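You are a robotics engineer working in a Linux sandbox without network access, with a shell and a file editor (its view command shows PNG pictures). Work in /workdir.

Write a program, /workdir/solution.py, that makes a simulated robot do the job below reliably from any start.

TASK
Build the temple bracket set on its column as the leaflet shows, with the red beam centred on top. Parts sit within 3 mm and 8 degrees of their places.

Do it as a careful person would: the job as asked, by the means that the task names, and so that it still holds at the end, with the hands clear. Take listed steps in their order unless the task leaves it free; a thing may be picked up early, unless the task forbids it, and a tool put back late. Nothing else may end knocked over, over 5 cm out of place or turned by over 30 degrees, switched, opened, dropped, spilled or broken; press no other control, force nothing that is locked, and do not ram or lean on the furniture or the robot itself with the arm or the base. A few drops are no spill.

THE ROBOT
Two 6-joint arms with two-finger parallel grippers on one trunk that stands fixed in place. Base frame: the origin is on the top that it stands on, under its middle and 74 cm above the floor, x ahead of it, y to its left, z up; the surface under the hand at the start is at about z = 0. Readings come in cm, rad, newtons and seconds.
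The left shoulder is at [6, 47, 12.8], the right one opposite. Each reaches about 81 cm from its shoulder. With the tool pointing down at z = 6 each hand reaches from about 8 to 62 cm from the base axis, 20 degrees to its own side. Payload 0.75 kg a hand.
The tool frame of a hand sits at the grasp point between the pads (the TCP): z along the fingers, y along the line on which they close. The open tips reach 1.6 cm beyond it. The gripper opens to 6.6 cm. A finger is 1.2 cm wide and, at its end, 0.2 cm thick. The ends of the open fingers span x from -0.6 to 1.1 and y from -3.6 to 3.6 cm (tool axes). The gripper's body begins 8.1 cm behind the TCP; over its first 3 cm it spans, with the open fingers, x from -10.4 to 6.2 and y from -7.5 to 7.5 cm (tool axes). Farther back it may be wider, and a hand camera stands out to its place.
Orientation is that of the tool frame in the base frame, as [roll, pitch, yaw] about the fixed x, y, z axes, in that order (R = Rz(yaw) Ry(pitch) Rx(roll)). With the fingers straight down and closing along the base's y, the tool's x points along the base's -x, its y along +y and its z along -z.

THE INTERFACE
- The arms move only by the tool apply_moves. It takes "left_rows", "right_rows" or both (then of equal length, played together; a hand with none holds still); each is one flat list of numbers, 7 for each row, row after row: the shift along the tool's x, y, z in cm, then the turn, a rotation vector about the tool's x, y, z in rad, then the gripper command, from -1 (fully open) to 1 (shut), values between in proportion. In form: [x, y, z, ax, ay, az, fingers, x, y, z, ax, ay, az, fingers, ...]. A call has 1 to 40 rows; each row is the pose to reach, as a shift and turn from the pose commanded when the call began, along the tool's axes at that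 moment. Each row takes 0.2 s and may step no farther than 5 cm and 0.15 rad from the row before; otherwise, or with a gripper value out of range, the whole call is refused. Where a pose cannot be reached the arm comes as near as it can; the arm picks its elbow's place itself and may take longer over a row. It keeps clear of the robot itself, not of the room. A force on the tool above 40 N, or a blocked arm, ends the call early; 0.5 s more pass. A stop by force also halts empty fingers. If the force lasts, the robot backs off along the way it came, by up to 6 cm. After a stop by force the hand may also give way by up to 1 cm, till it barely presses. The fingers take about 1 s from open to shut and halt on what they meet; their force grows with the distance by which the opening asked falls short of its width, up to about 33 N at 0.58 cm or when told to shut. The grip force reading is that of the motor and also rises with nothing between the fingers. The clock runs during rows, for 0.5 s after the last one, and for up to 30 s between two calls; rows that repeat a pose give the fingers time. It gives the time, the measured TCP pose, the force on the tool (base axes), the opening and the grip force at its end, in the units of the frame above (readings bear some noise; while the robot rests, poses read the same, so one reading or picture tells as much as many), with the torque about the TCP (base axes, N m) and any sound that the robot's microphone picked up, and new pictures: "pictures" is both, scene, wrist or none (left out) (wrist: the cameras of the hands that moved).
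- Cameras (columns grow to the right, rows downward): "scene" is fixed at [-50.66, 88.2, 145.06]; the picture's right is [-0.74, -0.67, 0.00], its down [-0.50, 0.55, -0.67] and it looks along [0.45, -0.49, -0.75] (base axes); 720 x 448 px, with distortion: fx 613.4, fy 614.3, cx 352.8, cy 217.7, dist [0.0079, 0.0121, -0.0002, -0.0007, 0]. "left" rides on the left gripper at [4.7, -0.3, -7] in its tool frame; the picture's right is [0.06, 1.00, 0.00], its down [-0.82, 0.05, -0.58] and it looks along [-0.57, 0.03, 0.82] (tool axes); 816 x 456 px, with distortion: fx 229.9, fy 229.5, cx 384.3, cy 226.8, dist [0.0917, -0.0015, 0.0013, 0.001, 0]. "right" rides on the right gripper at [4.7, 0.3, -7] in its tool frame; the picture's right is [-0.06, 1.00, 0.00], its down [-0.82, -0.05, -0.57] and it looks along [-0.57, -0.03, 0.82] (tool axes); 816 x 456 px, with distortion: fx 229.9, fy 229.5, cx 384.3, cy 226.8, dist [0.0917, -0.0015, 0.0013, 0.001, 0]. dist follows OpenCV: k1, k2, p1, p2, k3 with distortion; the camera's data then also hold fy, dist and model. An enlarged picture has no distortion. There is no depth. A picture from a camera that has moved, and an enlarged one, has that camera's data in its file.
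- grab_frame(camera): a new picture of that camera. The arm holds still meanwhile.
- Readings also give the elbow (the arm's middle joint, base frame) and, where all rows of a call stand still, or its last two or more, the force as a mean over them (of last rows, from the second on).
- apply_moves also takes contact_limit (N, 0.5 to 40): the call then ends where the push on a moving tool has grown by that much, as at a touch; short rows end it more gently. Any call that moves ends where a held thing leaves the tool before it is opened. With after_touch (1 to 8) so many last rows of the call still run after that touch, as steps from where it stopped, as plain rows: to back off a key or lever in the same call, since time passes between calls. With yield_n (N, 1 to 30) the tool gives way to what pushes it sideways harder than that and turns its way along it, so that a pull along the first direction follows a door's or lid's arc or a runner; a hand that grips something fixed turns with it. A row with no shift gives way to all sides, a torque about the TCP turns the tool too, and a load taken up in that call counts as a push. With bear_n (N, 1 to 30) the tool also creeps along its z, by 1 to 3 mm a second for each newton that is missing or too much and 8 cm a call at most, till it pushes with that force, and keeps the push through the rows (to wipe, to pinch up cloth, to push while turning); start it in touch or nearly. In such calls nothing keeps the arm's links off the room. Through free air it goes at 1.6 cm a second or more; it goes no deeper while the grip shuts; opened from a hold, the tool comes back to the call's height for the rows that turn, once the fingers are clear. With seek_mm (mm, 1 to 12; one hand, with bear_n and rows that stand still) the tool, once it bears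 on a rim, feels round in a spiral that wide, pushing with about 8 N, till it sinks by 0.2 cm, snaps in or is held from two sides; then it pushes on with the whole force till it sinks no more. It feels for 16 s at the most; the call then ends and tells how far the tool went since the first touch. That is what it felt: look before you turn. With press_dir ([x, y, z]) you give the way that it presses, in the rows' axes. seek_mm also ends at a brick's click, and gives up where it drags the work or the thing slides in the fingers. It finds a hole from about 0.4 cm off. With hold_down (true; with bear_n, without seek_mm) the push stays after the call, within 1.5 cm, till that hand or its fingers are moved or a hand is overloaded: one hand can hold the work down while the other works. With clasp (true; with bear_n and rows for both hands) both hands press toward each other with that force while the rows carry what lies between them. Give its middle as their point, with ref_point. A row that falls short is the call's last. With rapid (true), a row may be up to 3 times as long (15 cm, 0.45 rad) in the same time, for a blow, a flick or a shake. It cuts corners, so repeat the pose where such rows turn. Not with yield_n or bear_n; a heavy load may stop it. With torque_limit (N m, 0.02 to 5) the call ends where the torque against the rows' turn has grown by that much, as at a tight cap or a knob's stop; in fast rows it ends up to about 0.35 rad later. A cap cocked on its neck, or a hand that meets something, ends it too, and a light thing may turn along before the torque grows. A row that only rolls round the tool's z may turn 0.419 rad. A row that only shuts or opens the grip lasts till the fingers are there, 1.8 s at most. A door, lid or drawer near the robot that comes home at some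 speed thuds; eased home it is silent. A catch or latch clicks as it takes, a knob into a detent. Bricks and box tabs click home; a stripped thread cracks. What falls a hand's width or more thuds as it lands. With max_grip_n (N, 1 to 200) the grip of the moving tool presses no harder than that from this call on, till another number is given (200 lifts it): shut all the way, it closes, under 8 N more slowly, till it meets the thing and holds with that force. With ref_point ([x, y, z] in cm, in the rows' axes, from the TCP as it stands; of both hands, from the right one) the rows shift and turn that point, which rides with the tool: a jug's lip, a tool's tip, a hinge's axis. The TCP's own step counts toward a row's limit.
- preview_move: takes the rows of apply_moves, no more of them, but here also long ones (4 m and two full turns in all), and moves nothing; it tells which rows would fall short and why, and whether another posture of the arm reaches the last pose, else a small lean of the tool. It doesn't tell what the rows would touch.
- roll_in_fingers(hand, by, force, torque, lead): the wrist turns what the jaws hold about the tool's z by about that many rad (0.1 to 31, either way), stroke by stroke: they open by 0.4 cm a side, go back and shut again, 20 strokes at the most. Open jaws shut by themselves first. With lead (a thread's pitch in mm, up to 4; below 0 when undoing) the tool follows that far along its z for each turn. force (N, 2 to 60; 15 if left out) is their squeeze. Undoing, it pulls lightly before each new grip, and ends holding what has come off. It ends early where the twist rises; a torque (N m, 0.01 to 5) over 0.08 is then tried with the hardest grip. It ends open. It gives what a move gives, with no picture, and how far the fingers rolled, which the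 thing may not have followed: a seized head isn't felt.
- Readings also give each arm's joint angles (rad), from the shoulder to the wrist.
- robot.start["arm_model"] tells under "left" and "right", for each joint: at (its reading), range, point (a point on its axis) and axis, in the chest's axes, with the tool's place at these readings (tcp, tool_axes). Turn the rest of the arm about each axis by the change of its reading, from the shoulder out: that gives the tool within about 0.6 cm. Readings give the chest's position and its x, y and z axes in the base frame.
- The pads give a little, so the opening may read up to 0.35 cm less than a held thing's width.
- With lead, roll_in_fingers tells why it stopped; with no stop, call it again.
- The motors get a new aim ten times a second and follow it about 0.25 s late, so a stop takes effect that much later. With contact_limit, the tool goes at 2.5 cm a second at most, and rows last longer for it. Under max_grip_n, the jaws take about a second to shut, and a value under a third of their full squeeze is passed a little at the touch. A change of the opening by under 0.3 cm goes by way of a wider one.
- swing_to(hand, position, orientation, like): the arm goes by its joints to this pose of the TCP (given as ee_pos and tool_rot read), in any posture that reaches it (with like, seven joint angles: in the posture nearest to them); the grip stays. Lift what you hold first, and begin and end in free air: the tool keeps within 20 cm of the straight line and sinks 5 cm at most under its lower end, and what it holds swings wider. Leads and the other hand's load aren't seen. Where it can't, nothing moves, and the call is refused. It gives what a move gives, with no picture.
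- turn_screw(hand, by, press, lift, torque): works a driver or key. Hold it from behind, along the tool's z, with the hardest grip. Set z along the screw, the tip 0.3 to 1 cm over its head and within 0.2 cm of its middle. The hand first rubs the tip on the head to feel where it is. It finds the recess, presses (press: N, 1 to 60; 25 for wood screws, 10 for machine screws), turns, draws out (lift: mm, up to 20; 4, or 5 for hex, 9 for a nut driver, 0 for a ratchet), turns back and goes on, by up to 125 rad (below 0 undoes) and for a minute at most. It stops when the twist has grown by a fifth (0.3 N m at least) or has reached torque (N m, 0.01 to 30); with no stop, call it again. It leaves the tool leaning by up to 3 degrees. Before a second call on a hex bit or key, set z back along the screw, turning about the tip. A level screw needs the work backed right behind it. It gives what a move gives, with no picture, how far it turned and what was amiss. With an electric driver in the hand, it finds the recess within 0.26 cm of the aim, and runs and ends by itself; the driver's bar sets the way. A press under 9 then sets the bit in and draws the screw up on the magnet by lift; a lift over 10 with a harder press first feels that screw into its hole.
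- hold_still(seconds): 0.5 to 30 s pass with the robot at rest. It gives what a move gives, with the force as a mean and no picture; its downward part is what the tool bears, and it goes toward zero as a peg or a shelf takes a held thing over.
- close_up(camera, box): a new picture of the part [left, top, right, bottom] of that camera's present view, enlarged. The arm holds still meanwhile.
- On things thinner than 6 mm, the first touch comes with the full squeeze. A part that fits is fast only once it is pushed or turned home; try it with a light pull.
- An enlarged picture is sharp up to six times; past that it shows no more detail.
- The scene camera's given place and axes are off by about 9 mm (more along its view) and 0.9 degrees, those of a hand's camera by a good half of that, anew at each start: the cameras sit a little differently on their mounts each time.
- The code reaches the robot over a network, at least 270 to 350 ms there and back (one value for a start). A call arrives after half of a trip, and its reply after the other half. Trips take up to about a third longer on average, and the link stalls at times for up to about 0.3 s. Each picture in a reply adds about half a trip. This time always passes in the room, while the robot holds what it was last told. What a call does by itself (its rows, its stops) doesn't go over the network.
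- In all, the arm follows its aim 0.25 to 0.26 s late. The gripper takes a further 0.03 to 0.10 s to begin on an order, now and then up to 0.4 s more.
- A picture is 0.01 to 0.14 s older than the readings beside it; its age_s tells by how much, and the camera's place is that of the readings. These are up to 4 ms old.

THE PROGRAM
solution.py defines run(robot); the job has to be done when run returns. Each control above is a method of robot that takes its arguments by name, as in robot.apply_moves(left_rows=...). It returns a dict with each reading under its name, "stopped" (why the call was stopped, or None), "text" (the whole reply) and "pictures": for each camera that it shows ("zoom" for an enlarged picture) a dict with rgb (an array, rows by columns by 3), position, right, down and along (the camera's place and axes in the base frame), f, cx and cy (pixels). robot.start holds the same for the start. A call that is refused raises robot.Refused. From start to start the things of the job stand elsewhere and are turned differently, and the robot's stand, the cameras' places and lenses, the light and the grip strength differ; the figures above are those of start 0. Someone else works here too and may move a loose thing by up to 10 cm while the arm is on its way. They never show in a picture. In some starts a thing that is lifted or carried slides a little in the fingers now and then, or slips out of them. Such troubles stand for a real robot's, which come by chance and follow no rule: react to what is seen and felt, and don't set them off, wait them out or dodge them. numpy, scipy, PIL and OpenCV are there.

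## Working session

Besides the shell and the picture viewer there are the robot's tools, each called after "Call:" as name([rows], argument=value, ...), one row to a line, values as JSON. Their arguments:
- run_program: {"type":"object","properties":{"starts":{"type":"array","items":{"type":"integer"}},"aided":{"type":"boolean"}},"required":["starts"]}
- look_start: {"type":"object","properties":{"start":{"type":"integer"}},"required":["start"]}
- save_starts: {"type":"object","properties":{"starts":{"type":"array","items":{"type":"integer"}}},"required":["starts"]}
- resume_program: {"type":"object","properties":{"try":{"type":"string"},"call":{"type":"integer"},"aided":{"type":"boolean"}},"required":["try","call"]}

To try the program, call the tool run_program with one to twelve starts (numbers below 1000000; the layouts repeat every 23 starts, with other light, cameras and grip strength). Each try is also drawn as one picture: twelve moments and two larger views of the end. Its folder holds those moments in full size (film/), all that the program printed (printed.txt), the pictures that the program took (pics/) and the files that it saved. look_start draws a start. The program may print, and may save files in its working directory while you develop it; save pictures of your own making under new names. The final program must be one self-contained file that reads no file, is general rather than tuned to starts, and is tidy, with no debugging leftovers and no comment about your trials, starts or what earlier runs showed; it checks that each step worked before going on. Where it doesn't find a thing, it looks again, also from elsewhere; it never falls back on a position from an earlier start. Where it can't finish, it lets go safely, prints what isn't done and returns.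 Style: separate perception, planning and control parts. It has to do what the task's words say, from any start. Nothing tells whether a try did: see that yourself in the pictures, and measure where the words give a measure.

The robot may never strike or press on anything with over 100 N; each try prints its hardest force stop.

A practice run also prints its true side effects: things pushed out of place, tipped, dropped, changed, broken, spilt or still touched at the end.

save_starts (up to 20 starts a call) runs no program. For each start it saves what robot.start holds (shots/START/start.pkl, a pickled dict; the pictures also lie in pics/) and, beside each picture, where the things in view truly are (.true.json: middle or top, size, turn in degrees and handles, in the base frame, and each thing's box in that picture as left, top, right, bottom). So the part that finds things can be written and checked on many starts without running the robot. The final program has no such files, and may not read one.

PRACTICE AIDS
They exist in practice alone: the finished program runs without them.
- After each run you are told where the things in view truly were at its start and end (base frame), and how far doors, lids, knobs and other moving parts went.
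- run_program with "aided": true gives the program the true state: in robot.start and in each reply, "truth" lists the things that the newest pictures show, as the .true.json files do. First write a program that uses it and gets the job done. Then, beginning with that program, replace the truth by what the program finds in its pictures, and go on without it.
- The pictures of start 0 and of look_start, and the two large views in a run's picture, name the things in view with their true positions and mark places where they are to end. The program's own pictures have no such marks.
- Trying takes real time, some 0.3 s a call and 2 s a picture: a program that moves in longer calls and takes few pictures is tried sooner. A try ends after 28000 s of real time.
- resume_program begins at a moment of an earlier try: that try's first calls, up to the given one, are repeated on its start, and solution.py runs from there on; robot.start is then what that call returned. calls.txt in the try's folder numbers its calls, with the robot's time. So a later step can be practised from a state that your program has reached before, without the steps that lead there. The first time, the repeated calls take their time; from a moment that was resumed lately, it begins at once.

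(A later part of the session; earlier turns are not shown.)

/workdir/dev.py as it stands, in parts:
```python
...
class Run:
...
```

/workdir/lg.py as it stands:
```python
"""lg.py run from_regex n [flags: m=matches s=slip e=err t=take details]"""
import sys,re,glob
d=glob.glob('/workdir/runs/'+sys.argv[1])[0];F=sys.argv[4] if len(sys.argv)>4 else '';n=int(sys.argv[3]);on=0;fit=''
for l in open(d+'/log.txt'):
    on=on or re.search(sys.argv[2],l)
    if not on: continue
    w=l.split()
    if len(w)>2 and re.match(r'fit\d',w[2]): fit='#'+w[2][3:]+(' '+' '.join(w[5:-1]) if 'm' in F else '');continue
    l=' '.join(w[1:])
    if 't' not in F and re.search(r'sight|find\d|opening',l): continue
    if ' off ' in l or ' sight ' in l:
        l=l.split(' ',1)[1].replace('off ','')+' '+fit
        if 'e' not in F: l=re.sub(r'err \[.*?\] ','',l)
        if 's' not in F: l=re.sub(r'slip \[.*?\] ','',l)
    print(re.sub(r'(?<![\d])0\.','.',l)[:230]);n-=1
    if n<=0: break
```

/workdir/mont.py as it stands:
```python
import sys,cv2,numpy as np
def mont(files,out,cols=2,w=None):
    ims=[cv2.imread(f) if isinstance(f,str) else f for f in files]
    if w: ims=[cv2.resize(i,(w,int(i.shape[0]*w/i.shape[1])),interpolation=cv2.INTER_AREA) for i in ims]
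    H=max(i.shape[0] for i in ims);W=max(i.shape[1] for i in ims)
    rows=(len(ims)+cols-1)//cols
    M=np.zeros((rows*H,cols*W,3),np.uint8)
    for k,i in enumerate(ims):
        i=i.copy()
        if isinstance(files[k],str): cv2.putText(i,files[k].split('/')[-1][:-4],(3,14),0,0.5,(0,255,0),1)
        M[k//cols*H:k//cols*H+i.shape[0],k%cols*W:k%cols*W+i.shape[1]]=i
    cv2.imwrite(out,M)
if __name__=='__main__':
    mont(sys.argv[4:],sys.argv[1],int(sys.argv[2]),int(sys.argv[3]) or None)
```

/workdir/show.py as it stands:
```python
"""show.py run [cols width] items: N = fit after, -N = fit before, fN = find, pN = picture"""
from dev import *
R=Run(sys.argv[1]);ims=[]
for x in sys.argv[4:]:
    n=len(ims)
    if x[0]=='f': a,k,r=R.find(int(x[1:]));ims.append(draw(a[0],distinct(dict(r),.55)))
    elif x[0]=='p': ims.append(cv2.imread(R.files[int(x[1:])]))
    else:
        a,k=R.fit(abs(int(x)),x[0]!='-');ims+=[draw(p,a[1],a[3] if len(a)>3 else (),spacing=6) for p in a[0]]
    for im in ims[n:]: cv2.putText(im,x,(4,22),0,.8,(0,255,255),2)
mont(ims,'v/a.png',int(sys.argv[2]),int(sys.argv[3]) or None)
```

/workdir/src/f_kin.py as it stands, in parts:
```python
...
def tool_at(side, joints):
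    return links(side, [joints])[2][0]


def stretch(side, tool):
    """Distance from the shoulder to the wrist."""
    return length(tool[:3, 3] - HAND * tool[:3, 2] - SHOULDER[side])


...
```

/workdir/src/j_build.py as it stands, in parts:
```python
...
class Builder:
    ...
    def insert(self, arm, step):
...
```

Call:
run_program(starts=[173,181,111,140,122,149,21])

```text
start 173: the program ran to its end; ended at 819 s after 666 calls; force stops 0; side effects: none; picture: runs/037_start173/film.png
truly, at the start (base frame, cm): stone-footed column middle [27.2, -3.2, 4.5], turned 173.0 degrees; large bearing block middle [10.9, -18.8, 1.8], turned -69.0 degrees; short reddish arm middle [11.5, 16.7, 1.6], turned 113.0 degrees; short black arm middle [25.3, 7.5, 1.6], turned 178.0 degrees; long reddish arm middle [40.3, 14.7, 1.6], turned -176.0 degrees; long black arm middle [48.2, -1.9, 1.6], turned -94.0 degrees; small bearing block middle [20.1, -52.4, 1.2], turned -15.0 degrees; small bearing block middle [27.0, -21.6, 1.2], turned 131.0 degrees; small bearing block middle [50.2, -23.4, 1.2], turned -147.0 degrees; small bearing block middle [41.6, -36.6, 1.2], turned 24.0 degrees; small bearing block middle [38.4, -10.6, 1.2], turned -162.0 degrees; small bearing block middle [23.6, -32.4, 1.2], turned -164.0 degrees; small bearing block middle [43.0, -24.0, 1.2], turned -160.0 degrees; eave beam middle [58.4, -37.8, 1.2], turned -5.0 degrees; lattice panel middle [39.8, 49.2, 6.5], turned 0.0 degrees; plain panel middle [39.8, 44.8, 6.5], turned 0.0 degrees
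truly, at the end (base frame, cm): stone-footed column middle [27.2, -3.2, 4.5], turned 173.0 degrees; large bearing block middle [27.2, -3.3, 9.6], turned 83.0 degrees; short reddish arm middle [27.2, -3.3, 11.4], turned 173.0 degrees; short black arm middle [27.2, -3.2, 11.4], turned 84.0 degrees; long reddish arm middle [27.2, -3.3, 15.3], turned 173.0 degrees; long black arm middle [27.2, -3.3, 15.3], turned -97.0 degrees; small bearing block middle [36.1, -4.4, 17.4], turned 173.0 degrees; small bearing block middle [27.8, 2.0, 13.6], turned 83.0 degrees; small bearing block middle [32.5, -3.9, 13.5], turned 173.0 degrees; small bearing block middle [27.2, -3.3, 17.4], turned -7.0 degrees; small bearing block middle [26.6, -8.5, 13.6], turned 83.0 degrees; small bearing block middle [18.2, -2.1, 17.4], turned -7.0 degrees; small bearing block middle [22.0, -2.6, 13.5], turned -7.0 degrees; eave beam middle [27.2, -3.3, 18.8], turned -7.0 degrees; plain panel middle [39.8, 44.8, 6.5], turned 0.0 degrees; lattice panel middle [39.8, 49.2, 6.5], turned 0.0 degrees
Setback: the small block and its seat do not show clearly

start 181: the program ran to its end; ended at 920 s after 729 calls; force stops 0; side effects: none; picture: runs/037_start181/film.png
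truly, at the start (base frame, cm): stone-footed column middle [31.7, -11.8, 4.5], turned -20.0 degrees; large bearing block middle [33.0, 5.4, 1.8], turned 55.0 degrees; short reddish arm middle [21.2, 19.0, 1.6], turned -117.0 degrees; short black arm middle [44.6, 2.1, 1.6], turned -93.0 degrees; long reddish arm middle [51.4, -5.7, 1.6], turned 92.0 degrees; long black arm middle [44.8, 28.3, 1.6], turned 170.0 degrees; small bearing block middle [27.0, -37.4, 1.2], turned -85.0 degrees; small bearing block middle [48.6, -23.3, 1.2], turned -38.0 degrees; small bearing block middle [46.2, -13.7, 1.2], turned 38.0 degrees; small bearing block middle [18.1, -18.3, 1.2], turned 53.0 degrees; small bearing block middle [24.4, -50.9, 1.2], turned -159.0 degrees; small bearing block middle [33.3, -35.6, 1.2], turned 17.0 degrees; small bearing block middle [39.3, -30.8, 1.2], turned -98.0 degrees; eave beam middle [49.1, -41.4, 1.2], turned 97.0 degrees; lattice panel middle [39.8, 49.2, 6.5], turned 0.0 degrees; plain panel middle [39.8, 44.8, 6.5], turned 0.0 degrees
truly, at the end (base frame, cm): stone-footed column middle [31.7, -11.8, 4.5], turned -20.0 degrees; large bearing block middle [31.7, -11.7, 9.6], turned 160.0 degrees; short reddish arm middle [31.7, -11.7, 11.4], turned -20.0 degrees; short black arm middle [31.7, -11.7, 11.4], turned -110.0 degrees; long reddish arm middle [31.7, -11.7, 15.3], turned 160.0 degrees; long black arm middle [31.7, -11.7, 15.3], turned 70.0 degrees; small bearing block middle [31.7, -11.7, 17.4], turned -20.0 degrees; small bearing block middle [36.7, -13.5, 13.5], turned -20.0 degrees; small bearing block middle [29.9, -16.7, 13.6], turned 70.0 degrees; small bearing block middle [33.5, -6.7, 13.6], turned -110.0 degrees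; small bearing block middle [40.1, -14.7, 17.4], turned -19.0 degrees; small bearing block middle [23.2, -8.7, 17.4], turned 160.0 degrees; small bearing block middle [26.7, -9.9, 13.5], turned -20.0 degrees; eave beam middle [31.8, -11.8, 18.8], turned -20.0 degrees; plain panel middle [39.8, 44.8, 6.5], turned 0.0 degrees; lattice panel middle [39.8, 49.2, 6.5], turned 0.0 degrees

start 111: the program ran to its end; ended at 1063 s after 777 calls; force stops 0; side effects: none; picture: runs/037_start111/film.png
truly, at the start (base frame, cm): stone-footed column middle [37.7, -17.2, 4.5], turned 81.0 degrees; large bearing block middle [21.4, 30.7, 1.8], turned -2.0 degrees; short reddish arm middle [28.5, 0.1, 1.6], turned -94.0 degrees; short black arm middle [15.6, 6.0, 1.6], turned -110.0 degrees; long reddish arm middle [42.4, 24.1, 1.6], turned -81.0 degrees; long black arm middle [49.5, 11.2, 1.6], turned 83.0 degrees; small bearing block middle [29.6, -34.0, 1.2], turned -70.0 degrees; small bearing block middle [43.9, -3.4, 1.2], turned -177.0 degrees; small bearing block middle [18.2, -15.0, 1.2], turned -102.0 degrees; small bearing block middle [21.1, -53.4, 1.2], turned 132.0 degrees; small bearing block middle [24.3, -11.1, 1.2], turned 13.0 degrees; small bearing block middle [26.7, -18.4, 1.2], turned 42.0 degrees; small bearing block middle [43.4, -30.3, 1.2], turned -72.0 degrees; eave beam middle [49.2, -27.0, 1.2], turned 83.0 degrees; arch panel middle [39.8, 53.6, 6.5], turned 0.0 degrees; lattice panel middle [39.8, 49.2, 6.5], turned 0.0 degrees
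truly, at the end (base frame, cm): stone-footed column middle [37.7, -17.2, 4.5], turned 81.0 degrees; large bearing block middle [37.7, -17.2, 9.6], turned 81.0 degrees; short reddish arm middle [37.7, -17.3, 11.4], turned 81.0 degrees; short black arm middle [37.7, -17.3, 11.4], turned 171.0 degrees; long reddish arm middle [37.7, -17.2, 15.3], turned -99.0 degrees; long black arm middle [37.6, -17.2, 15.3], turned -9.0 degrees; small bearing block middle [36.9, -22.5, 13.5], turned -99.0 degrees; small bearing block middle [39.1, -8.3, 17.4], turned 82.0 degrees; small bearing block middle [37.7, -17.2, 17.4], turned -99.0 degrees; small bearing block middle [36.3, -26.1, 17.4], turned 81.0 degrees; small bearing block middle [38.5, -12.0, 13.5], turned 81.0 degrees; small bearing block middle [32.5, -16.5, 13.6], turned 171.0 degrees; small bearing block middle [43.0, -18.1, 13.6], turned -9.0 degrees; eave beam middle [37.7, -17.3, 18.8], turned 81.0 degrees; plain panel middle [39.8, 44.8, 6.5], turned 0.0 degrees; lattice panel middle [39.8, 49.2, 6.5], turned 0.0 degrees
Setback: the large block does not show under the hand
Setback: the large block is not where it was
Setback: the small block and its seat do not show clearly

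start 140: the program ran to its end; ended at 810 s after 652 calls; force stops 0; side effects: none; picture: runs/037_start140/film.png
truly, at the start (base frame, cm): stone-footed column middle [38.2, -31.9, 4.5], turned 92.0 degrees; large bearing block middle [25.0, -21.3, 1.8], turned -164.0 degrees; short reddish arm middle [14.0, -10.3, 1.6], turned -110.0 degrees; short black arm middle [31.1, 7.8, 1.6], turned -139.0 degrees; long reddish arm middle [51.1, 6.3, 1.6], turned 67.0 degrees; long black arm middle [49.0, -26.9, 1.6], turned 75.0 degrees; small bearing block middle [38.1, -20.0, 1.2], turned 23.0 degrees; small bearing block middle [46.2, -49.7, 1.2], turned -174.0 degrees; small bearing block middle [44.4, -61.0, 1.2], turned -113.0 degrees; small bearing block middle [16.6, -33.1, 1.2], turned 167.0 degrees; small bearing block middle [40.1, -50.9, 1.2], turned 154.0 degrees; small bearing block middle [30.9, -73.2, 1.2], turned 83.0 degrees; small bearing block middle [25.6, -34.4, 1.2], turned 160.0 degrees; eave beam middle [27.1, -59.6, 1.2], turned 18.0 degrees; lattice panel middle [39.8, 38.0, 6.5], turned 0.0 degrees; arch panel middle [39.8, 33.6, 6.5], turned 0.0 degrees
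truly, at the end (base frame, cm): stone-footed column middle [38.2, -31.9, 4.5], turned 92.0 degrees; large bearing block middle [38.2, -31.9, 9.6], turned -88.0 degrees; short reddish arm middle [38.2, -31.9, 11.4], turned -88.0 degrees; short black arm middle [38.2, -31.9, 11.4], turned -178.0 degrees; long reddish arm middle [38.3, -31.9, 15.3], turned 92.0 degrees; long black arm middle [38.3, -31.9, 15.3], turned -178.0 degrees; small bearing block middle [43.5, -31.7, 13.6], turned -178.0 degrees; small bearing block middle [38.4, -37.2, 13.5], turned -88.0 degrees; small bearing block middle [38.3, -31.9, 17.4], turned -88.0 degrees; small bearing block middle [38.0, -22.9, 17.4], turned -88.0 degrees; small bearing block middle [38.1, -26.6, 13.5], turned 92.0 degrees; small bearing block middle [38.6, -40.9, 17.4], turned 92.0 degrees; small bearing block middle [32.9, -32.1, 13.6], turned -178.0 degrees; eave beam middle [38.3, -31.9, 18.8], turned 92.0 degrees; lattice panel middle [39.8, 38.0, 6.5], turned 0.0 degrees; arch panel middle [39.8, 33.6, 6.5], turned 0.0 degrees
Setback: the long black arm does not show under the hand
Setback: the long black arm is not where it was
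Setback: the right arm was stopped: stopped in row 9 (right hand): the held thing left the tool; the commanded pose is now the measured one

start 122: the program ran to its end; ended at 901 s after 724 calls; force stops 0; side effects: none; picture: runs/037_start122/film.png
truly, at the start (base frame, cm): stone-footed column middle [42.7, -20.9, 4.5], turned -177.0 degrees; large bearing block middle [40.7, 7.0, 1.8], turned 117.0 degrees; short reddish arm middle [20.9, 4.7, 1.6], turned 100.0 degrees; short black arm middle [44.9, 24.1, 1.6], turned -63.0 degrees; long reddish arm middle [30.2, -2.7, 1.6], turned 76.0 degrees; long black arm middle [12.9, 6.2, 1.6], turned 75.0 degrees; small bearing block middle [37.8, -1.7, 1.2], turned 134.0 degrees; small bearing block middle [20.3, -30.0, 1.2], turned -10.0 degrees; small bearing block middle [31.2, -50.6, 1.2], turned -5.0 degrees; small bearing block middle [38.0, -48.9, 1.2], turned 131.0 degrees; small bearing block middle [41.4, -35.4, 1.2], turned 65.0 degrees; small bearing block middle [21.6, -24.1, 1.2], turned -50.0 degrees; small bearing block middle [22.0, -41.1, 1.2], turned -11.0 degrees; eave beam middle [48.7, -47.2, 1.2], turned 93.0 degrees; leaflet middle [64.2, -17.7, 13.3], turned -90.0 degrees; censer lid middle [28.3, 34.0, 1.5], turned -90.0 degrees
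truly, at the end (base frame, cm): stone-footed column middle [42.7, -20.9, 4.5], turned -177.0 degrees; large bearing block middle [42.7, -20.9, 9.6], turned 92.0 degrees; short reddish arm middle [42.7, -20.9, 11.4], turned -177.0 degrees; short black arm middle [42.7, -20.9, 11.4], turned -87.0 degrees; long reddish arm middle [42.8, -20.8, 15.3], turned 3.0 degrees; long black arm middle [42.8, -20.8, 15.3], turned 93.0 degrees; small bearing block middle [43.0, -26.2, 13.6], turned 93.0 degrees; small bearing block middle [37.4, -21.1, 13.5], turned 3.0 degrees; small bearing block middle [33.8, -21.3, 17.4], turned 3.0 degrees; small bearing block middle [42.8, -20.8, 17.4], turned 3.0 degrees; small bearing block middle [42.5, -15.5, 13.6], turned 93.0 degrees; small bearing block middle [48.0, -20.6, 13.5], turned -177.0 degrees; small bearing block middle [51.8, -20.4, 17.4], turned -177.0 degrees; eave beam middle [42.7, -20.8, 18.8], turned -177.0 degrees; arch panel middle [39.8, 48.6, 6.5], turned 0.0 degrees; lattice panel middle [39.8, 44.2, 6.5], turned 0.0 degrees

start 149: the program ran to its end; ended at 716 s after 429 calls; force stops 0; side effects: none; picture: runs/037_start149/film.png
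truly, at the start (base frame, cm): stone-footed column middle [19.6, -7.1, 4.5], turned 7.0 degrees; large bearing block middle [24.4, 6.0, 1.8], turned 162.0 degrees; short reddish arm middle [8.2, 16.2, 1.6], turned 138.0 degrees; short black arm middle [25.2, 15.3, 1.6], turned -152.0 degrees; long reddish arm middle [37.2, 15.8, 1.6], turned 88.0 degrees; long black arm middle [46.4, 7.9, 1.6], turned -61.0 degrees; small bearing block middle [41.2, -41.9, 1.2], turned 134.0 degrees; small bearing block middle [44.7, -15.1, 1.2], turned -23.0 degrees; small bearing block middle [48.6, -47.6, 1.2], turned 91.0 degrees; small bearing block middle [33.0, -23.8, 1.2], turned -20.0 degrees; small bearing block middle [33.9, -29.6, 1.2], turned -34.0 degrees; small bearing block middle [21.6, -30.3, 1.2], turned 83.0 degrees; small bearing block middle [29.3, -54.0, 1.2], turned -36.0 degrees; eave beam middle [52.6, -35.7, 1.2], turned 173.0 degrees; lattice panel middle [39.8, 49.2, 6.5], turned 0.0 degrees; plain panel middle [39.8, 44.7, 6.5], turned 0.0 degrees
truly, at the end (base frame, cm): stone-footed column middle [19.6, -6.1, 4.5], turned 7.0 degrees; large bearing block middle [18.5, 16.4, 1.8], turned -72.0 degrees; short reddish arm middle [18.6, 3.6, 0.9], turned -168.0 degrees; short black arm middle [38.4, -19.8, 1.6], turned 122.0 degrees; long reddish arm middle [37.2, 15.8, 1.6], turned 88.0 degrees; long black arm middle [46.4, 7.9, 1.6], turned -61.0 degrees; small bearing block middle [41.2, -41.9, 1.2], turned 134.0 degrees; small bearing block middle [44.7, -15.1, 1.2], turned -23.0 degrees; small bearing block middle [48.6, -47.6, 1.2], turned 91.0 degrees; small bearing block middle [33.0, -23.8, 1.2], turned -20.0 degrees; small bearing block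 middle [33.9, -29.6, 1.2], turned -34.0 degrees; small bearing block middle [21.6, -30.3, 1.2], turned 83.0 degrees; small bearing block middle [29.3, -54.0, 1.2], turned -36.0 degrees; eave beam middle [52.6, -35.7, 1.2], turned 173.0 degrees; plain panel middle [39.8, 44.7, 6.5], turned 0.0 degrees; lattice panel middle [39.8, 49.2, 6.5], turned 0.0 degrees
Setback: the short black arm and its seat do not show clearly
Setback: the short black arm and its seat do not show clearly
Setback: the short black arm is not where it was
Setback: the short black arm does not show under the hand
Setback: the short black arm is not where it was
Setback: the short black arm and its seat do not show clearly
Setback: the short black arm and its seat do not show clearly
Setback: the short black arm and its seat do not show clearly
Setback: the short black arm and its seat do not show clearly
Setback: the short black arm and its seat do not show clearly
Not done: short black arm, small block, small block, small block, small block, long reddish arm, long black arm, small block, small block, small block, red beam

start 21: the program ran to its end; ended at 888 s after 698 calls; force stops 0; side effects: none; picture: runs/037_start21/film.png
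truly, at the start (base frame, cm): stone-footed column middle [40.9, -9.6, 4.5], turned 79.0 degrees; large bearing block middle [15.9, -11.4, 1.8], turned -99.0 degrees; short reddish arm middle [12.1, 22.9, 1.6], turned 12.0 degrees; short black arm middle [33.2, 13.1, 1.6], turned 83.0 degrees; long reddish arm middle [39.5, 18.9, 1.6], turned -88.0 degrees; long black arm middle [56.0, 24.3, 1.6], turned 52.0 degrees; small bearing block middle [36.0, -40.1, 1.2], turned 29.0 degrees; small bearing block middle [51.1, -21.5, 1.2], turned 121.0 degrees; small bearing block middle [28.2, -6.9, 1.2], turned -125.0 degrees; small bearing block middle [34.1, -24.6, 1.2], turned -47.0 degrees; small bearing block middle [50.9, -43.4, 1.2], turned -58.0 degrees; small bearing block middle [51.1, -33.2, 1.2], turned -94.0 degrees; small bearing block middle [20.5, -32.7, 1.2], turned 70.0 degrees; eave beam middle [30.8, -51.5, 1.2], turned 18.0 degrees; lattice panel middle [39.8, 49.2, 6.5], turned 0.0 degrees; plain panel middle [39.8, 44.8, 6.5], turned 0.0 degrees
truly, at the end (base frame, cm): stone-footed column middle [40.9, -9.6, 4.5], turned 79.0 degrees; large bearing block middle [40.9, -9.6, 9.6], turned 79.0 degrees; short reddish arm middle [41.0, -9.7, 11.4], turned 80.0 degrees; short black arm middle [41.0, -9.6, 11.4], turned -10.0 degrees; long reddish arm middle [41.1, -9.6, 15.3], turned -100.0 degrees; long black arm middle [41.1, -9.6, 15.3], turned 170.0 degrees; small bearing block middle [41.1, -9.5, 17.4], turned 79.0 degrees; small bearing block middle [46.3, -10.6, 13.6], turned 170.0 degrees; small bearing block middle [35.8, -8.6, 13.6], turned 170.0 degrees; small bearing block middle [42.0, -4.5, 13.5], turned -100.0 degrees; small bearing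 block middle [40.0, -14.9, 13.5], turned -100.0 degrees; small bearing block middle [42.7, -0.7, 17.4], turned -100.0 degrees; small bearing block middle [39.4, -18.4, 17.4], turned -101.0 degrees; eave beam middle [41.0, -9.5, 18.8], turned -101.0 degrees; plain panel middle [39.8, 44.8, 6.5], turned 0.0 degrees; lattice panel middle [39.8, 49.2, 6.5], turned 0.0 degrees
```

```bash
cd /workdir && python3 st.py 037 | cut -c1-420
```

```text
037_start111 L4 [c25 nosight] [c29 moved] sd 1r+ 2r+ 3r++ 4r+ 5r+ 6r+ 7r+ sd 8r+ sd 9r++ 10r+ 11l+ 12r [c678 unclear] 12r+ 13r+ END 1062.3 c777 cpu159
037_start122 L9 1r+ 2r+ sd 3r++ 4r+ 5r+ 6r+ 7r+ 8r+ 9r++ 10r+ 11r+ 12r+ 13r+ END 900.4 c724 cpu122
037_start140 L 1r+ 2r+ 3r++ 4r+ 5r+ 6r+ 7r+ 8r+ [c372 nosight] [c377 moved] L 9r++ 10r+ 11r [c502 SLIP] L 11r+ 12r+ 13r+ END 809.6 c652 cpu108
037_start149 L2 1l+ 2r+ 3l++- [c301 unclear] 3l [c307 unclear] sd [c318 moved] [c324 nosight] [c330 moved] L A17(1.00) T11 3r [c360 unclear] 3r [c364 unclear] sd 3r [c390 unclear] 3r [c394 unclear] sd 3r [c420 unclear] sd END 715.6 c429 cpu216
037_start173 L 1r+ 2l+ 3l++ 4r+ 5r+ 6r+ 7r+ 8l+ 9r++ 10r+ 11r+ 12r [c595 unclear] 12r+ 13r+ END 818.4 c666 cpu93
037_start181 L6 1r+ 2r+ 3r++ 4r+ 5r+ 6r+ 7r+ 8r+ sd 9r++ 10r+ 11r+ 12r+ 13r+ END 919.5 c729 cpu108
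037_start21 L 1r+ 2l+ 3r++ 4r+ 5r+ 6r+ 7r+ sd 8r+ sd 9r++ 10r--+ 11r+ 12r+ 13r+ END 887.3 c698 cpu103
```

```bash
cd /workdir && grep -n "TAKE" runs/037_start149/log.txt | sed -n 3p; python3 lg.py 037_start149 'INSERT 3' 62 se | cut -c1-170
```

```text
118: 173.8 c128 TAKE left sba [24.8 15.3 -0. ] tilt 0 cost 2.5 lean -20 roll 0 at [4.  0.  1.7] spot None
c144 INSERT 3 left
[-1.54 -.44 5.33|-.5 6.4 .5] err [-1.34 -.82 .12|-2.9 -1.5 -.5] slip [.04 -.01 .11|.1 .1 .0] #74
[-.70 -.36 3.44|-1.3 29.4 .5] err [-1.38 -.77 .00|-2.8 -1.4 -.2] slip [-.08 .02 -.00|.0 .7 .1] #79
c150 LINEUP 2.50 (0, 0)
[.45 -.01 3.15|-.1 6.3 -.4] err [-1.45 -.78 .44|-3.0 -1.3 -.6] slip [-.07 .02 .01|.1 .6 .0] #84
[.43 -.01 1.93|-.2 7.8 -.5] err [-1.41 -.82 .42|-2.8 -1.5 -.7] slip [-.08 .02 .01|.1 .8 .0] #87
c172 DIP 2.50 True
[.47 -.01 1.64|-.4 6.7 .0] err [-1.49 -.82 .43|-2.6 -1.4 -.9] slip [-.08 .02 .01|.2 .8 -.0] #90
[.41 .02 1.28|.1 7.0 -.1] err [-1.50 -.83 .35|-2.6 -1.4 -.9] slip [-.08 .02 .01|.1 .8 .0] #93
c187 SLID [-.13 -.02 1.27|-.9 7.5 -.0]
[.24 .01 .84|-.7 12.9 .2] err [-1.48 -1.34 -.23|2.8 -1.1 -1.1] slip [-.07 .01 -.00|.2 .7 -.1] #100
c192 DIP 1.20 True
[.24 -.01 .55|.6 1.7 -.1] err [-1.40 -1.54 -.13|4.5 -.9 -1.3] slip [-.08 .01 .03|.2 .6 -.1] #105
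[.22 -.01 .53|1.0 .5 .0] err [-1.44 -1.63 -.21|5.2 -.6 -1.3] slip [-.07 .01 .02|.2 .5 -.0] #110
c203 LINEUP .58 (0, 0)
[.24 -.00 .90|1.1 3.0 -.1] err [-1.39 -1.93 -.29|5.9 -.7 -1.4] slip [-.08 .02 .05|.0 .4 .1] #115
[.24 -.00 .86|.7 3.3 -.1] err [-1.36 -2.23 -.45|6.8 -.7 -1.4] slip [-.08 .02 .05|.0 .3 .0] #120
[.21 -.00 .91|.3 3.3 -.2] err [-1.37 -2.56 -.46|7.6 -.8 -1.5] slip [-.06 .02 .04|.1 .2 .0] #127
[.23 -.01 .93|.5 6.5 -.0] err [-1.35 -3.00 -.78|11.7 -.2 -1.7] slip [-.07 .02 .05|.1 .2 -.0] #136
[.08 .02 .73|.6 7.8 -.2] err [-1.30 -3.57 -1.20|17.0 .5 -2.1] slip [.06 .02 -.05|-.1 -.1 .2] #145
[.32 .08 .85|2.2 4.5 -.3] err [-1.27 -3.89 -1.24|18.5 -.8 -2.0] slip [-.05 .02 .06|-.0 .1 .0] #154
[.14 .02 1.01|2.5 7.6 -.3] err [-1.31 -4.43 -1.58|23.3 -2.3 -2.1] slip [.06 .02 -.04|.0 -.1 .0] #163
[.21 .01 .55|2.0 8.4 -.2] err [-1.27 -4.28 -1.60|23.7 -1.9 -2.2] slip [-.05 .02 .05|-.1 .0 .1] #170
[.28 .02 .65|2.0 8.2 -.2] err [-1.24 -4.30 -1.63|23.6 -2.0 -2.2] slip [-.04 .02 .04|-.1 .0 .0] #177
c261 DIP .58 False
c261 LINEUP .58 (0, 0)
[.28 .05 .84|2.3 8.4 -.4] err [-1.25 -4.82 -1.92|28.1 -3.2 -2.2] slip [-.03 .02 .04|-.1 .0 .1] #186
[.24 .02 .89|.5 8.2 -.2] err [-1.27 -5.28 -2.45|33.2 -2.6 -2.8] slip [-.02 .03 .04|-.2 -.0 .1] #195
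[.29 -.10 .98|-3.6 5.2 -.1] err [-1.16 -5.73 -2.54|35.2 .6 -3.5] slip [.01 .02 .01|-.2 -.1 .1] #204
c301 SETBACK the short black arm and its seat do not show clearly
c304 INSERT 3 left
[.28 -.03 5.86|-.2 7.0 -.4] err [-1.35 -2.43 -.60|9.4 -1.2 -1.5] slip [.01 .02 .01|-.2 -.1 .1] #214
c307 SETBACK the short black arm and its seat do not show clearly
c308 SETDOWN left
c315 TAKE right sba [12.7 8.4 . ] tilt 0 cost 1.3 lean -10 roll 0 at [-4. . 1.7] spot None
c318 SETBACK the short black arm is not where it was
c318 TAKE left sba [11. 11.9 -. ] tilt 0 cost 1.7 lean -20 roll 0 at [4. . 1.7] spot None
c324 SETBACK the short black arm does not show under the hand
c326 TAKE right sba [11. 11.9 . ] tilt 0 cost 1.9 lean 10 roll 0 at [4. . 1.7] spot None
c330 SETBACK the short black arm is not where it was
c335 LOOK [5.9 9.9 2.6] ['sba']
c339 ASKEW17 p 113 sba 1.00 [ 6.5 10.4 .7] t11; .99 [ 6.5 10.4 .5] t11
c339 TAKE right sba [ 6.5 10.8 -.9] tilt 11 cost 4.4 lean -10 roll 10 at [4. . 1.7] spot None
c357 INSERT 3 right
[.26 .06 5.83|.0 7.2 -.1] err [-.40 -.17 -.40|-1.2 -1.9 5.3] slip [.00 .00 .00|.0 .0 .0] #238
c360 SETBACK the short black arm and its seat do not show clearly
c361 INSERT 3 right
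[.29 .09 5.77|.1 7.1 -.1] err [-.40 -.17 -.40|-1.2 -1.9 5.3] slip [.00 .00 .00|.0 .0 .0] #248
c364 SETBACK the short black arm and its seat do not show clearly
c365 SETDOWN right
c372 TAKE right sba [40.6 -7.6 . ] tilt 0 cost 1.1 lean 0 roll 0 at [-4. . 1.7] spot None
c387 INSERT 3 right
[-.53 .07 5.81|-.0 -6.9 .0] err [-.40 -.17 -.39|-1.2 -1.9 5.3] slip [.00 .00 .00|.0 .0 .0] #264
c390 SETBACK the short black arm and its seat do not show clearly
c391 INSERT 3 right
[-.48 -.10 5.76|-.1 -6.8 .0] err [-.40 -.17 -.39|-1.2 -1.9 5.3] slip [.00 .00 .00|.0 .0 .0] #274
c394 SETBACK the short black arm and its seat do not show clearly
c395 SETDOWN right
c402 TAKE right sba [ 43. -22.4 . ] tilt 0 cost .9 lean 10 roll 0 at [-4. . 1.7] spot None
c417 INSERT 3 right
[-.36 -.12 5.80|.0 -6.5 .1] err [-.41 -.18 -.37|-1.3 -1.9 5.3] slip [.00 .00 .00|.0 .0 .0] #288
c420 SETBACK the short black arm and its seat do not show clearly
```

```bash
cd /workdir && python3 show.py 037_start149 4 420 79 93 100 105 127 145 163 195
```

```text
(no output)
```

View /workdir/v/a.png

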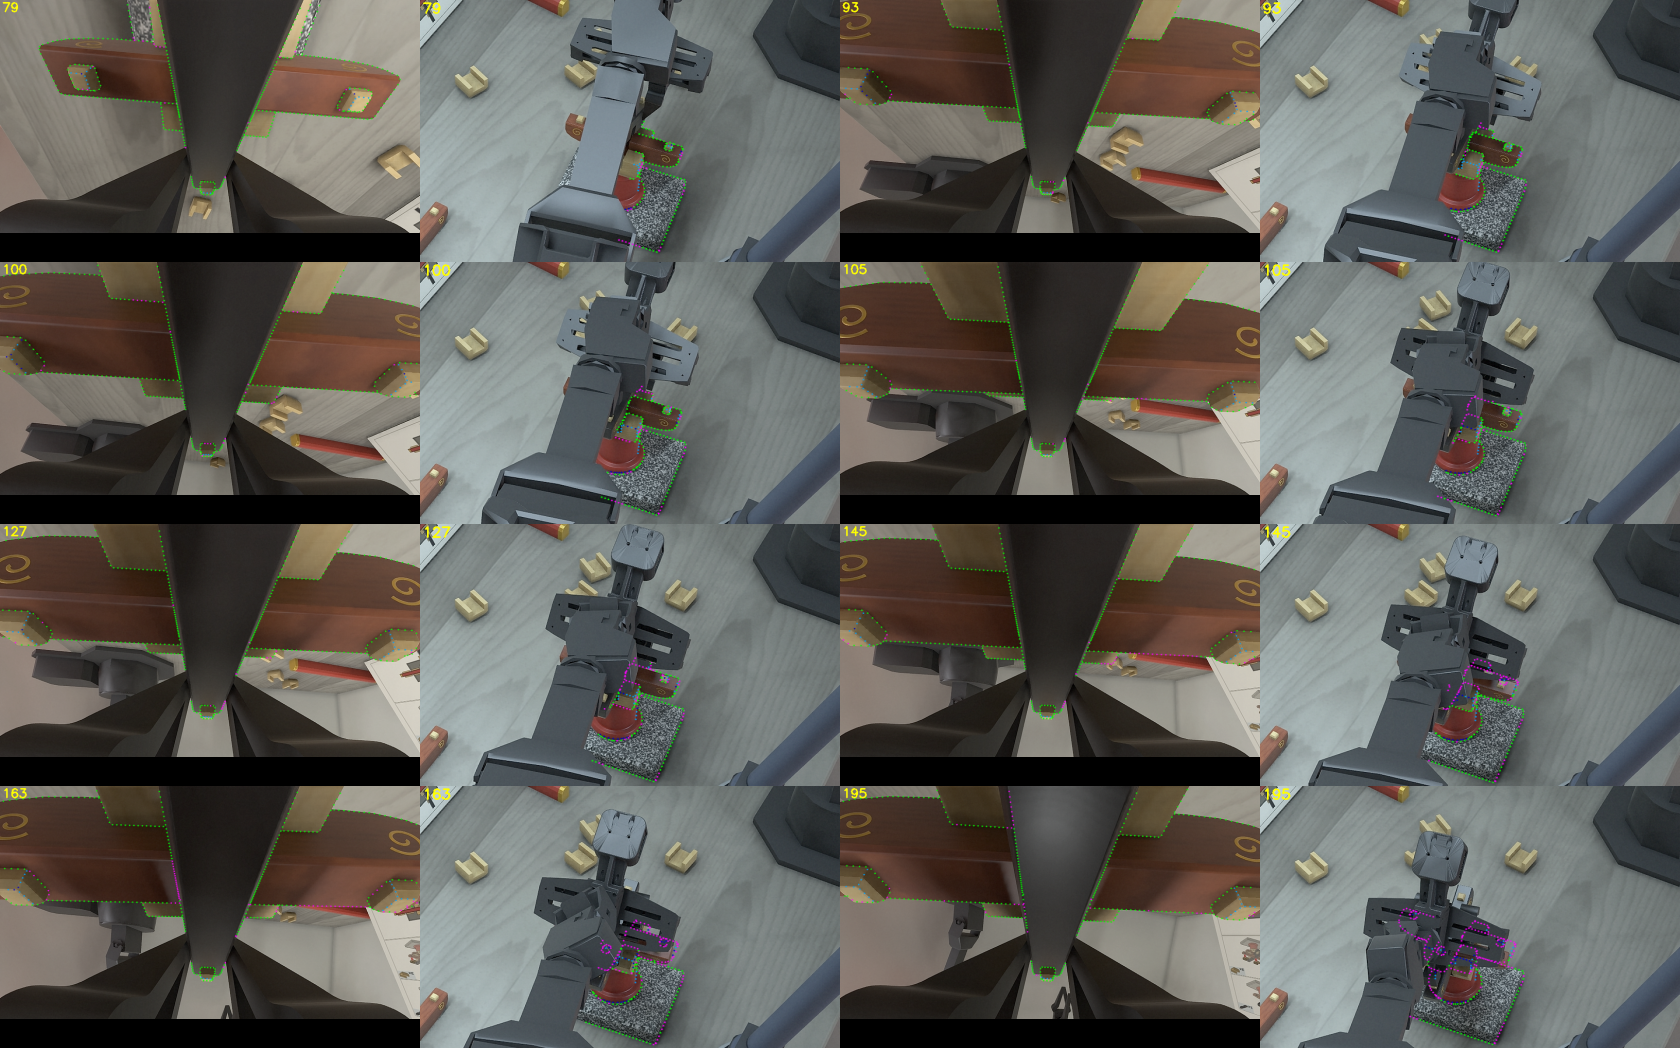

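```bash
cd /workdir && sed -n 125,198p src/a_head.py | grep -n "class Body" -A45; sed -n '/^class Match/,$p' src/c_fit.py; grep -n "^def \|^class " src/c_fit.py
```

```text
39:class Body:
40-    """A frame that may have a shape, and that rides on its parent."""
41-
42-    def __init__(self, shape=None, local=np.eye(4), parent=None):
43-        self.shape, self.local, self.parent = shape, local, parent
44-        self.expected = None  # the local pose that fits are drawn to, if not the last one
45-
46-    @property
47-    def pose(self):
48-        return self.parent.pose @ self.local if self.parent else self.local
49-
50-    def rides_on(self, other):
51-        return self is other or (self.parent is not None and self.parent.rides_on(other))
52-
53-    def attach(self, parent):
54-        self.local = inverse(parent.pose) @ self.pose if parent else self.pose
55-        self.parent, self.expected = parent, None
56-
57-
58-def cuboid(xs, ys, zs):
59-    return list(itertools.product(xs, ys, zs))
60-
61-
62-def block(xs, ys, zs):
63-    return Shape([Solid(cuboid(xs, ys, zs))])
64-
65-
66-def square_taper(levels, x=0.0):
67-    return [point for half, z in levels for point in cuboid((x - half, x + half), (-half, half), [z])]
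68-
69-
70-def round_taper(levels):
71-    angles = np.arange(36) * np.pi / 18
72-    return [(r * np.cos(angle), r * np.sin(angle), z) for r, z in levels for angle in angles]
73-
74-
class Match:
    """How well a body's outline lies on edges of the pictures."""
    samples: int  # on borders between materials
    border: float  # share of those that lie on a suitable edge
    folds: float  # strength of the edges under the samples within one material

    def holds(self, share=0.6, samples=12):
        return self.samples >= samples and self.border >= share


def agree(slopes, offsets, weights, stiffness, start, widths, trust):
    """The step that brings samples onto edges, looked for in ever narrower windows."""
    step = np.zeros(len(start))
    for width in widths:
        miss = offsets - (slopes @ step)[:, None]
        odds = weights * np.exp(-0.5 * (miss / width[:, None]) ** 2)
        odds *= (trust / width ** 2 / (odds.sum(1) + 0.15))[:, None]
        normal = slopes.T @ (slopes * odds.sum(1)[:, None]) + np.diag(stiffness)
        step = np.linalg.solve(normal, slopes.T @ (odds * offsets).sum(1) - stiffness * start)
    return step


def fit(pictures, bodies, freedom, covers=(), spacing=5.0, scatter=0.0):
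    """Moves nodes so that the bodies lie on the pictures' edges, and gives each body's Match.

    freedom maps each node that may move to its likely error along and about its own axes.
    With scatter, the search begins that many likely errors off, at random.
    """
    nodes = list(freedom)
    expected = [node.local if node.expected is None else node.expected for node in nodes]
    for node in nodes:
        node.local = node.local @ moved(np.eye(4), scatter * RANDOM.normal(size=6) * freedom[node])
    blooms = len(pictures) * len(TINT)
    sigma = np.concatenate([*freedom.values(), np.full(blooms, BLOOM)]) + 1e-5
    for wide, narrow, floor, thinning, trust in ROUNDS:
        outlines = [Outline(picture, bodies, spacing * thinning, covers) for picture in pictures]
        slopes = np.c_[np.concatenate([outline.slopes(nodes) for outline in outlines]),
                       block_diag(*(outline.bloom_slopes() for outline in outlines))]
        spread = np.minimum(length(slopes * sigma), 40)
        reach = int(min(2.5 * wide * spread.max(initial=0) + 5, 70))
        offsets, weights = map(np.concatenate, zip(*(outline.candidates(reach) for outline in outlines)))
        contrast = np.concatenate([outline.contrast for outline in outlines])
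        usable = weights * (contrast | (spread * wide < 4))[:, None]
        start = np.concatenate([*(offset_from(node.local, old) for node, old in zip(nodes, expected)),
                                np.zeros(blooms)])
        widths = np.hypot(floor, np.geomspace(wide, narrow, 10)[:, None] * spread)
        step = agree(slopes, offsets, usable, sigma ** -2, start, widths, trust)
        for node, own in zip(nodes, step[:-blooms].reshape(-1, 6)):
            node.local = node.local @ moved(np.eye(4), own)

    strength = (weights * (np.abs(offsets - (slopes @ step)[:, None]) < 1.5)).max(1)
    owner = np.concatenate([outline.owner for outline in outlines])
    rarity = np.concatenate([outline.rarity() for outline in outlines])
    matches = {}
    for index, body in enumerate(bodies):
        border, folds = (owner == index) & contrast, strength[(owner == index) & ~contrast]
        matches[body] = Match(border.sum(), rarity[border] @ (strength[border] > 0.15) / (rarity[border].sum() + 1e-9),
                              folds.sum() / (len(folds) + 2))
    return matches


def overall(matches):
    """The Match of several bodies together."""
    counts = np.array([match.samples for match in matches])
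    shares = counts / max(counts.sum(), 1)
    return Match(counts.sum(), shares @ [match.border for match in matches],
                 shares @ [match.folds for match in matches])


def best_fit(pictures, bodies, freedom, covers=(), tries=6, enough=0.88, witnesses=None):
    """Fits from several beginnings, until one is good enough, and keeps the best."""
    beginning = {node: node.local for node in freedom}
    results = []
    for attempt in range(tries):
        restore(beginning)
        matches = fit(pictures, bodies, freedom, covers, scatter=1.2 * (attempt > 0))
        total = overall([matches[body] for body in witnesses or bodies])
        merit = total.border * total.samples / (total.samples + 5)
        results.append((merit + 0.2 * total.folds, matches, {node: node.local for node in freedom}))
        if merit >= enough:
            break
    _, matches, poses = max(results, key=lambda result: result[0])
    restore(poses)
    return matches


def settle(pictures, bodies, freedom, wide, covers):
    """A fit that searches farther where it must. wide maps nodes to their greater
    likely errors and to the bodies that show whether the node has been found."""
    matches = best_fit(pictures, bodies, freedom, covers, 3, 0.8)
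    for node, (sigma, witnesses) in wide.items():
        near = overall([matches[body] for body in witnesses])
        if near.border < 0.8:
            before, expected = {node: node.local for node in freedom}, node.expected
            best_fit(pictures, bodies, {node: sigma}, covers, 10, witnesses=witnesses)
            node.expected = None if expected is None else node.local
            farther = best_fit(pictures, bodies, freedom, covers, 1)
            far = overall([farther[body] for body in witnesses])
            if far.border * min(far.samples / max(near.samples, 1), 1) > near.border + 0.05:
                matches = farther
            else:
                restore(before)
                node.expected = expected
    return matches


def movement(before, after, bodies, covers):
    """By about how many pixels the bodies' edges have moved between two pictures from one place."""
    outline = Outline(before, bodies, 4, covers)
    pixels = outline.pixels[outline.candidates(3)[1].max(1) > 0.3]
    first, second = (cv2.GaussianBlur(picture.rgb, None, 2) for picture in (before, after))
    change, slope = (cv2.blur(length(values) ** 2, (5, 5))
                     for values in (second - first, np.dstack(np.gradient(first, axis=(0, 1)))))
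    return np.median(read_pixels(np.sqrt(change / (slope + 1)), pixels[None])) if len(pixels) > 20 else 0.0


def scaled(freedom, factor):
    return {node: factor * sigma for node, sigma in freedom.items()}


def restore(poses):
    for node, local in poses.items():
        node.local = local


14:def tint_of(rgb):
18:class Picture:
40:def burnt_out(rgb):
45:def read_pixels(image, pixels):
50:def cast(bodies, eye, rays):
76:def edge_points(body, picture, spacing):
91:class Outline:
187:class Match:
197:def agree(slopes, offsets, weights, stiffness, start, widths, trust):
209:def fit(pictures, bodies, freedom, covers=(), spacing=5.0, scatter=0.0):
248:def overall(matches):
256:def best_fit(pictures, bodies, freedom, covers=(), tries=6, enough=0.88, witnesses=None):
273:def settle(pictures, bodies, freedom, wide, covers):
293:def movement(before, after, bodies, covers):
303:def scaled(freedom, factor):
307:def restore(poses):
```

```bash
cd /workdir && cat > /tmp/a.py <<'E'
import sys;sys.path.insert(0,'/workdir')
from dev import *
R=Run('037_start149')
for s in R.D['seen']:
    if 140<s['c']<175: print(s['c'],s['joints'],stretch('left',tool_at('left',s['joints'])))
for m in R.D['moves']:
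    if 140<m['c']<170: print(m['c'],m['before'],m['turn'])
E
python3 /tmp/a.py; sed -n 143,152p runs/037_start149/calls.txt
```

```text
147 [-1.3   0.75  0.61 -0.05  1.61  0.14] 59.29796465964808
150 [-1.31  0.95  0.34 -0.04  1.76  0.14] 60.42365800687506
168 [-1.29  0.51  1.18 -0.11  0.97  0.22] 53.371075328182506
172 [-1.29  0.53  1.19 -0.11  0.96  0.22] 53.299233518741154
141 [-1.06  0.26  1.97  0.4   1.   -1.81] [ 0. -0.  0.  0.  0.  0.]
151 [-1.31  0.95  0.34 -0.04  1.76  0.14] [ 0.   -0.03  0.06 -0.   -0.04  0.  ]
152 [-1.3   0.92  0.39 -0.05  1.73  0.14] [ 0.   -0.04  0.07 -0.   -0.05  0.  ]
153 [-1.3   0.89  0.46 -0.05  1.68  0.14] [ 0.   -0.04  0.07 -0.   -0.05  0.  ]
154 [-1.3   0.86  0.52 -0.05  1.64  0.14] [ 0.   -0.03  0.07 -0.   -0.05  0.  ]
155 [-1.3   0.83  0.57 -0.06  1.59  0.15] [ 0.   -0.04  0.07 -0.   -0.06  0.01]
156 [-1.3   0.79  0.64 -0.07  1.53  0.15] [ 0.   -0.04  0.07 -0.   -0.06  0.01]
157 [-1.3   0.76  0.7  -0.07  1.48  0.16] [ 0.   -0.04  0.07 -0.   -0.06  0.01]
158 [-1.29  0.73  0.76 -0.08  1.42  0.16] [ 0.   -0.04  0.07 -0.   -0.06  0.01]
159 [-1.29  0.69  0.83 -0.08  1.36  0.16] [ 0.   -0.03  0.07 -0.   -0.07  0.01]
160 [-1.29  0.66  0.89 -0.08  1.3   0.18] [ 0.   -0.03  0.05 -0.   -0.06  0.01]
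161 [-1.29  0.63  0.94 -0.08  1.25  0.18] [ 0.   -0.03  0.05 -0.   -0.06  0.01]
162 [-1.29  0.6   1.   -0.08  1.19  0.18] [ 0.   -0.03  0.05 -0.   -0.06  0.01]
163 [-1.29  0.57  1.05 -0.09  1.12  0.19] [ 0.   -0.03  0.05 -0.   -0.07  0.01]
164 [-1.29  0.55  1.1  -0.09  1.06  0.19] [ 0.   -0.02  0.03 -0.   -0.04  0.01]
165 [-1.29  0.53  1.13 -0.09  1.03  0.2 ] [ 0.   -0.02  0.04 -0.   -0.05  0.01]
166 [-1.29  0.51  1.18 -0.09  0.97  0.21] [ 0.01  0.    0.   -0.02  0.    0.01]
169 [-1.29  0.51  1.18 -0.11  0.97  0.22] [0.   0.02 0.   0.   0.   0.  ]
143 197.1 s apply_moves
144 198.8 s apply_moves
145 203.0 s apply_moves
146 203.4 s close_up
147 204.0 s close_up
148 206.2 s apply_moves
149 206.6 s close_up
150 207.3 s close_up
151 209.9 s swing_to
152 211.1 s swing_to
```

```bash
cd /workdir && sed -n 118,150p runs/037_start149/log.txt | cut -c1-190;  python3 show.py 037_start149 4 420 74 79 84 87
```

```text
 173.8 c128 TAKE left sba [24.8 15.3 -0. ] tilt 0 cost 2.5 lean -20 roll 0 at [4.  0.  1.7] spot None
 181.0 c131  find8 p 55 lra 0.93 (36.5 16.2 89 t0); sba 0.79 (24.6 15.7 28 t0)
 181.0 c131  fit69 p 55 lra 145:0.90 sba 84:0.88 0.0s
 186.4 c134  fit70 p 56 sba 133:0.96 0.0s
 186.4 c134    sight True tool [-1.17 -0.28 -3.00|-0.9 1.4 -1.5] err [-0.94 -1.20 -0.07|-2.1 -2.3 -1.6]
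 191.4 c139  fit71 p 57 sba 167:0.95 0.0s
 191.4 c139    sight True tool [0.09 -0.06 -0.15|-0.7 0.8 0.6] err [-1.01 -1.27 -0.14|-1.9 -1.7 -1.7]
 198.8 c144   opening 1.72
 198.8 c144 INSERT 3 left
 203.0 c146  fit72 p 58 c 17:0.94 lb 57:0.94 sra 173:1.00 sba 145:1.00 0.1s
 203.0 c147  fit73 p 59 c 85:0.79 lb 37:0.81 sra 51:0.86 sba 4:1.00 0.1s
 203.0 c147  fit74 p 58 59 c 102:0.83 lb 93:0.88 sra 222:0.95 sba 145:1.00 0.1s
 203.0 c147    off [-1.54 -0.44 5.33|-0.5 6.4 0.5] err [-1.34 -0.82 0.12|-2.9 -1.5 -0.5] slip [0.04 -0.01 0.11|0.1 0.1 0.0]
 206.2 c149  fit75 p 60 c 19:0.95 lb 86:0.71 sra 222:0.95 sba 139:0.24 0.2s
 206.2 c150  fit76 p 61 c 83:0.74 lb 33:0.82 sra 50:0.89 sba 2:1.00 0.1s
 206.2 c150  fit77 p 60 61 c 101:0.81 lb 117:0.75 sra 272:0.92 sba 141:0.29 0.2s
 206.2 c150  fit78 p 60 61 c 103:0.80 lb 101:0.84 sra 265:0.93 sba 170:0.87 0.9s
 206.2 c150  fit79 p 60 61 c 101:0.82 lb 99:0.85 sra 265:0.93 sba 170:0.98 0.1s
 206.2 c150    off [-0.70 -0.36 3.44|-1.3 29.4 0.5] err [-1.38 -0.77 0.00|-2.8 -1.4 -0.2] slip [-0.08 0.02 -0.00|0.0 0.7 0.1]
 206.2 c150 LINEUP 2.50 (0, 0)
 226.9 c167  fit80 p 62 lb 24:1.00 sra 139:0.94 sba 166:0.86 0.0s
 226.9 c168  fit81 p 63 c 90:0.78 lb 46:0.85 sra 54:0.85 sba 17:0.55 0.1s
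 226.9 c168  fit82 p 62 63 c 91:0.81 lb 71:0.92 sra 191:0.91 sba 184:0.80 0.1s
 226.9 c168  fit83 p 62 63 c 91:0.79 lb 71:0.92 sra 192:0.91 sba 182:0.82 0.8s
 226.9 c168  fit84 p 62 63 c 91:0.79 lb 71:0.92 sra 192:0.91 sba 183:0.82 0.1s
 226.9 c168    off [0.45 -0.01 3.15|-0.1 6.3 -0.4] err [-1.45 -0.78 0.44|-3.0 -1.3 -0.6] slip [-0.07 0.02 0.01|0.1 0.6 0.0]
 231.2 c171  fit85 p 64 lb 55:0.99 sra 155:0.82 sba 166:0.90 0.0s
 231.2 c172  fit86 p 65 c 91:0.80 lb 48:0.81 sra 57:0.86 sba 18:0.63 0.1s
 231.2 c172  fit87 p 64 65 c 91:0.82 lb 101:0.89 sra 212:0.84 sba 184:0.83 0.1s
 231.2 c172    off [0.43 -0.01 1.93|-0.2 7.8 -0.5] err [-1.41 -0.82 0.42|-2.8 -1.5 -0.7] slip [-0.08 0.02 0.01|0.1 0.8 0.0]
 231.2 c172 DIP 2.50 True
 234.7 c175  fit88 p 66 lb 61:0.99 sra 147:0.79 sba 167:0.89 0.0s
 234.7 c176  fit89 p 67 c 91:0.80 lb 47:0.75 sra 56:0.86 sba 18:0.68 0.1s
```

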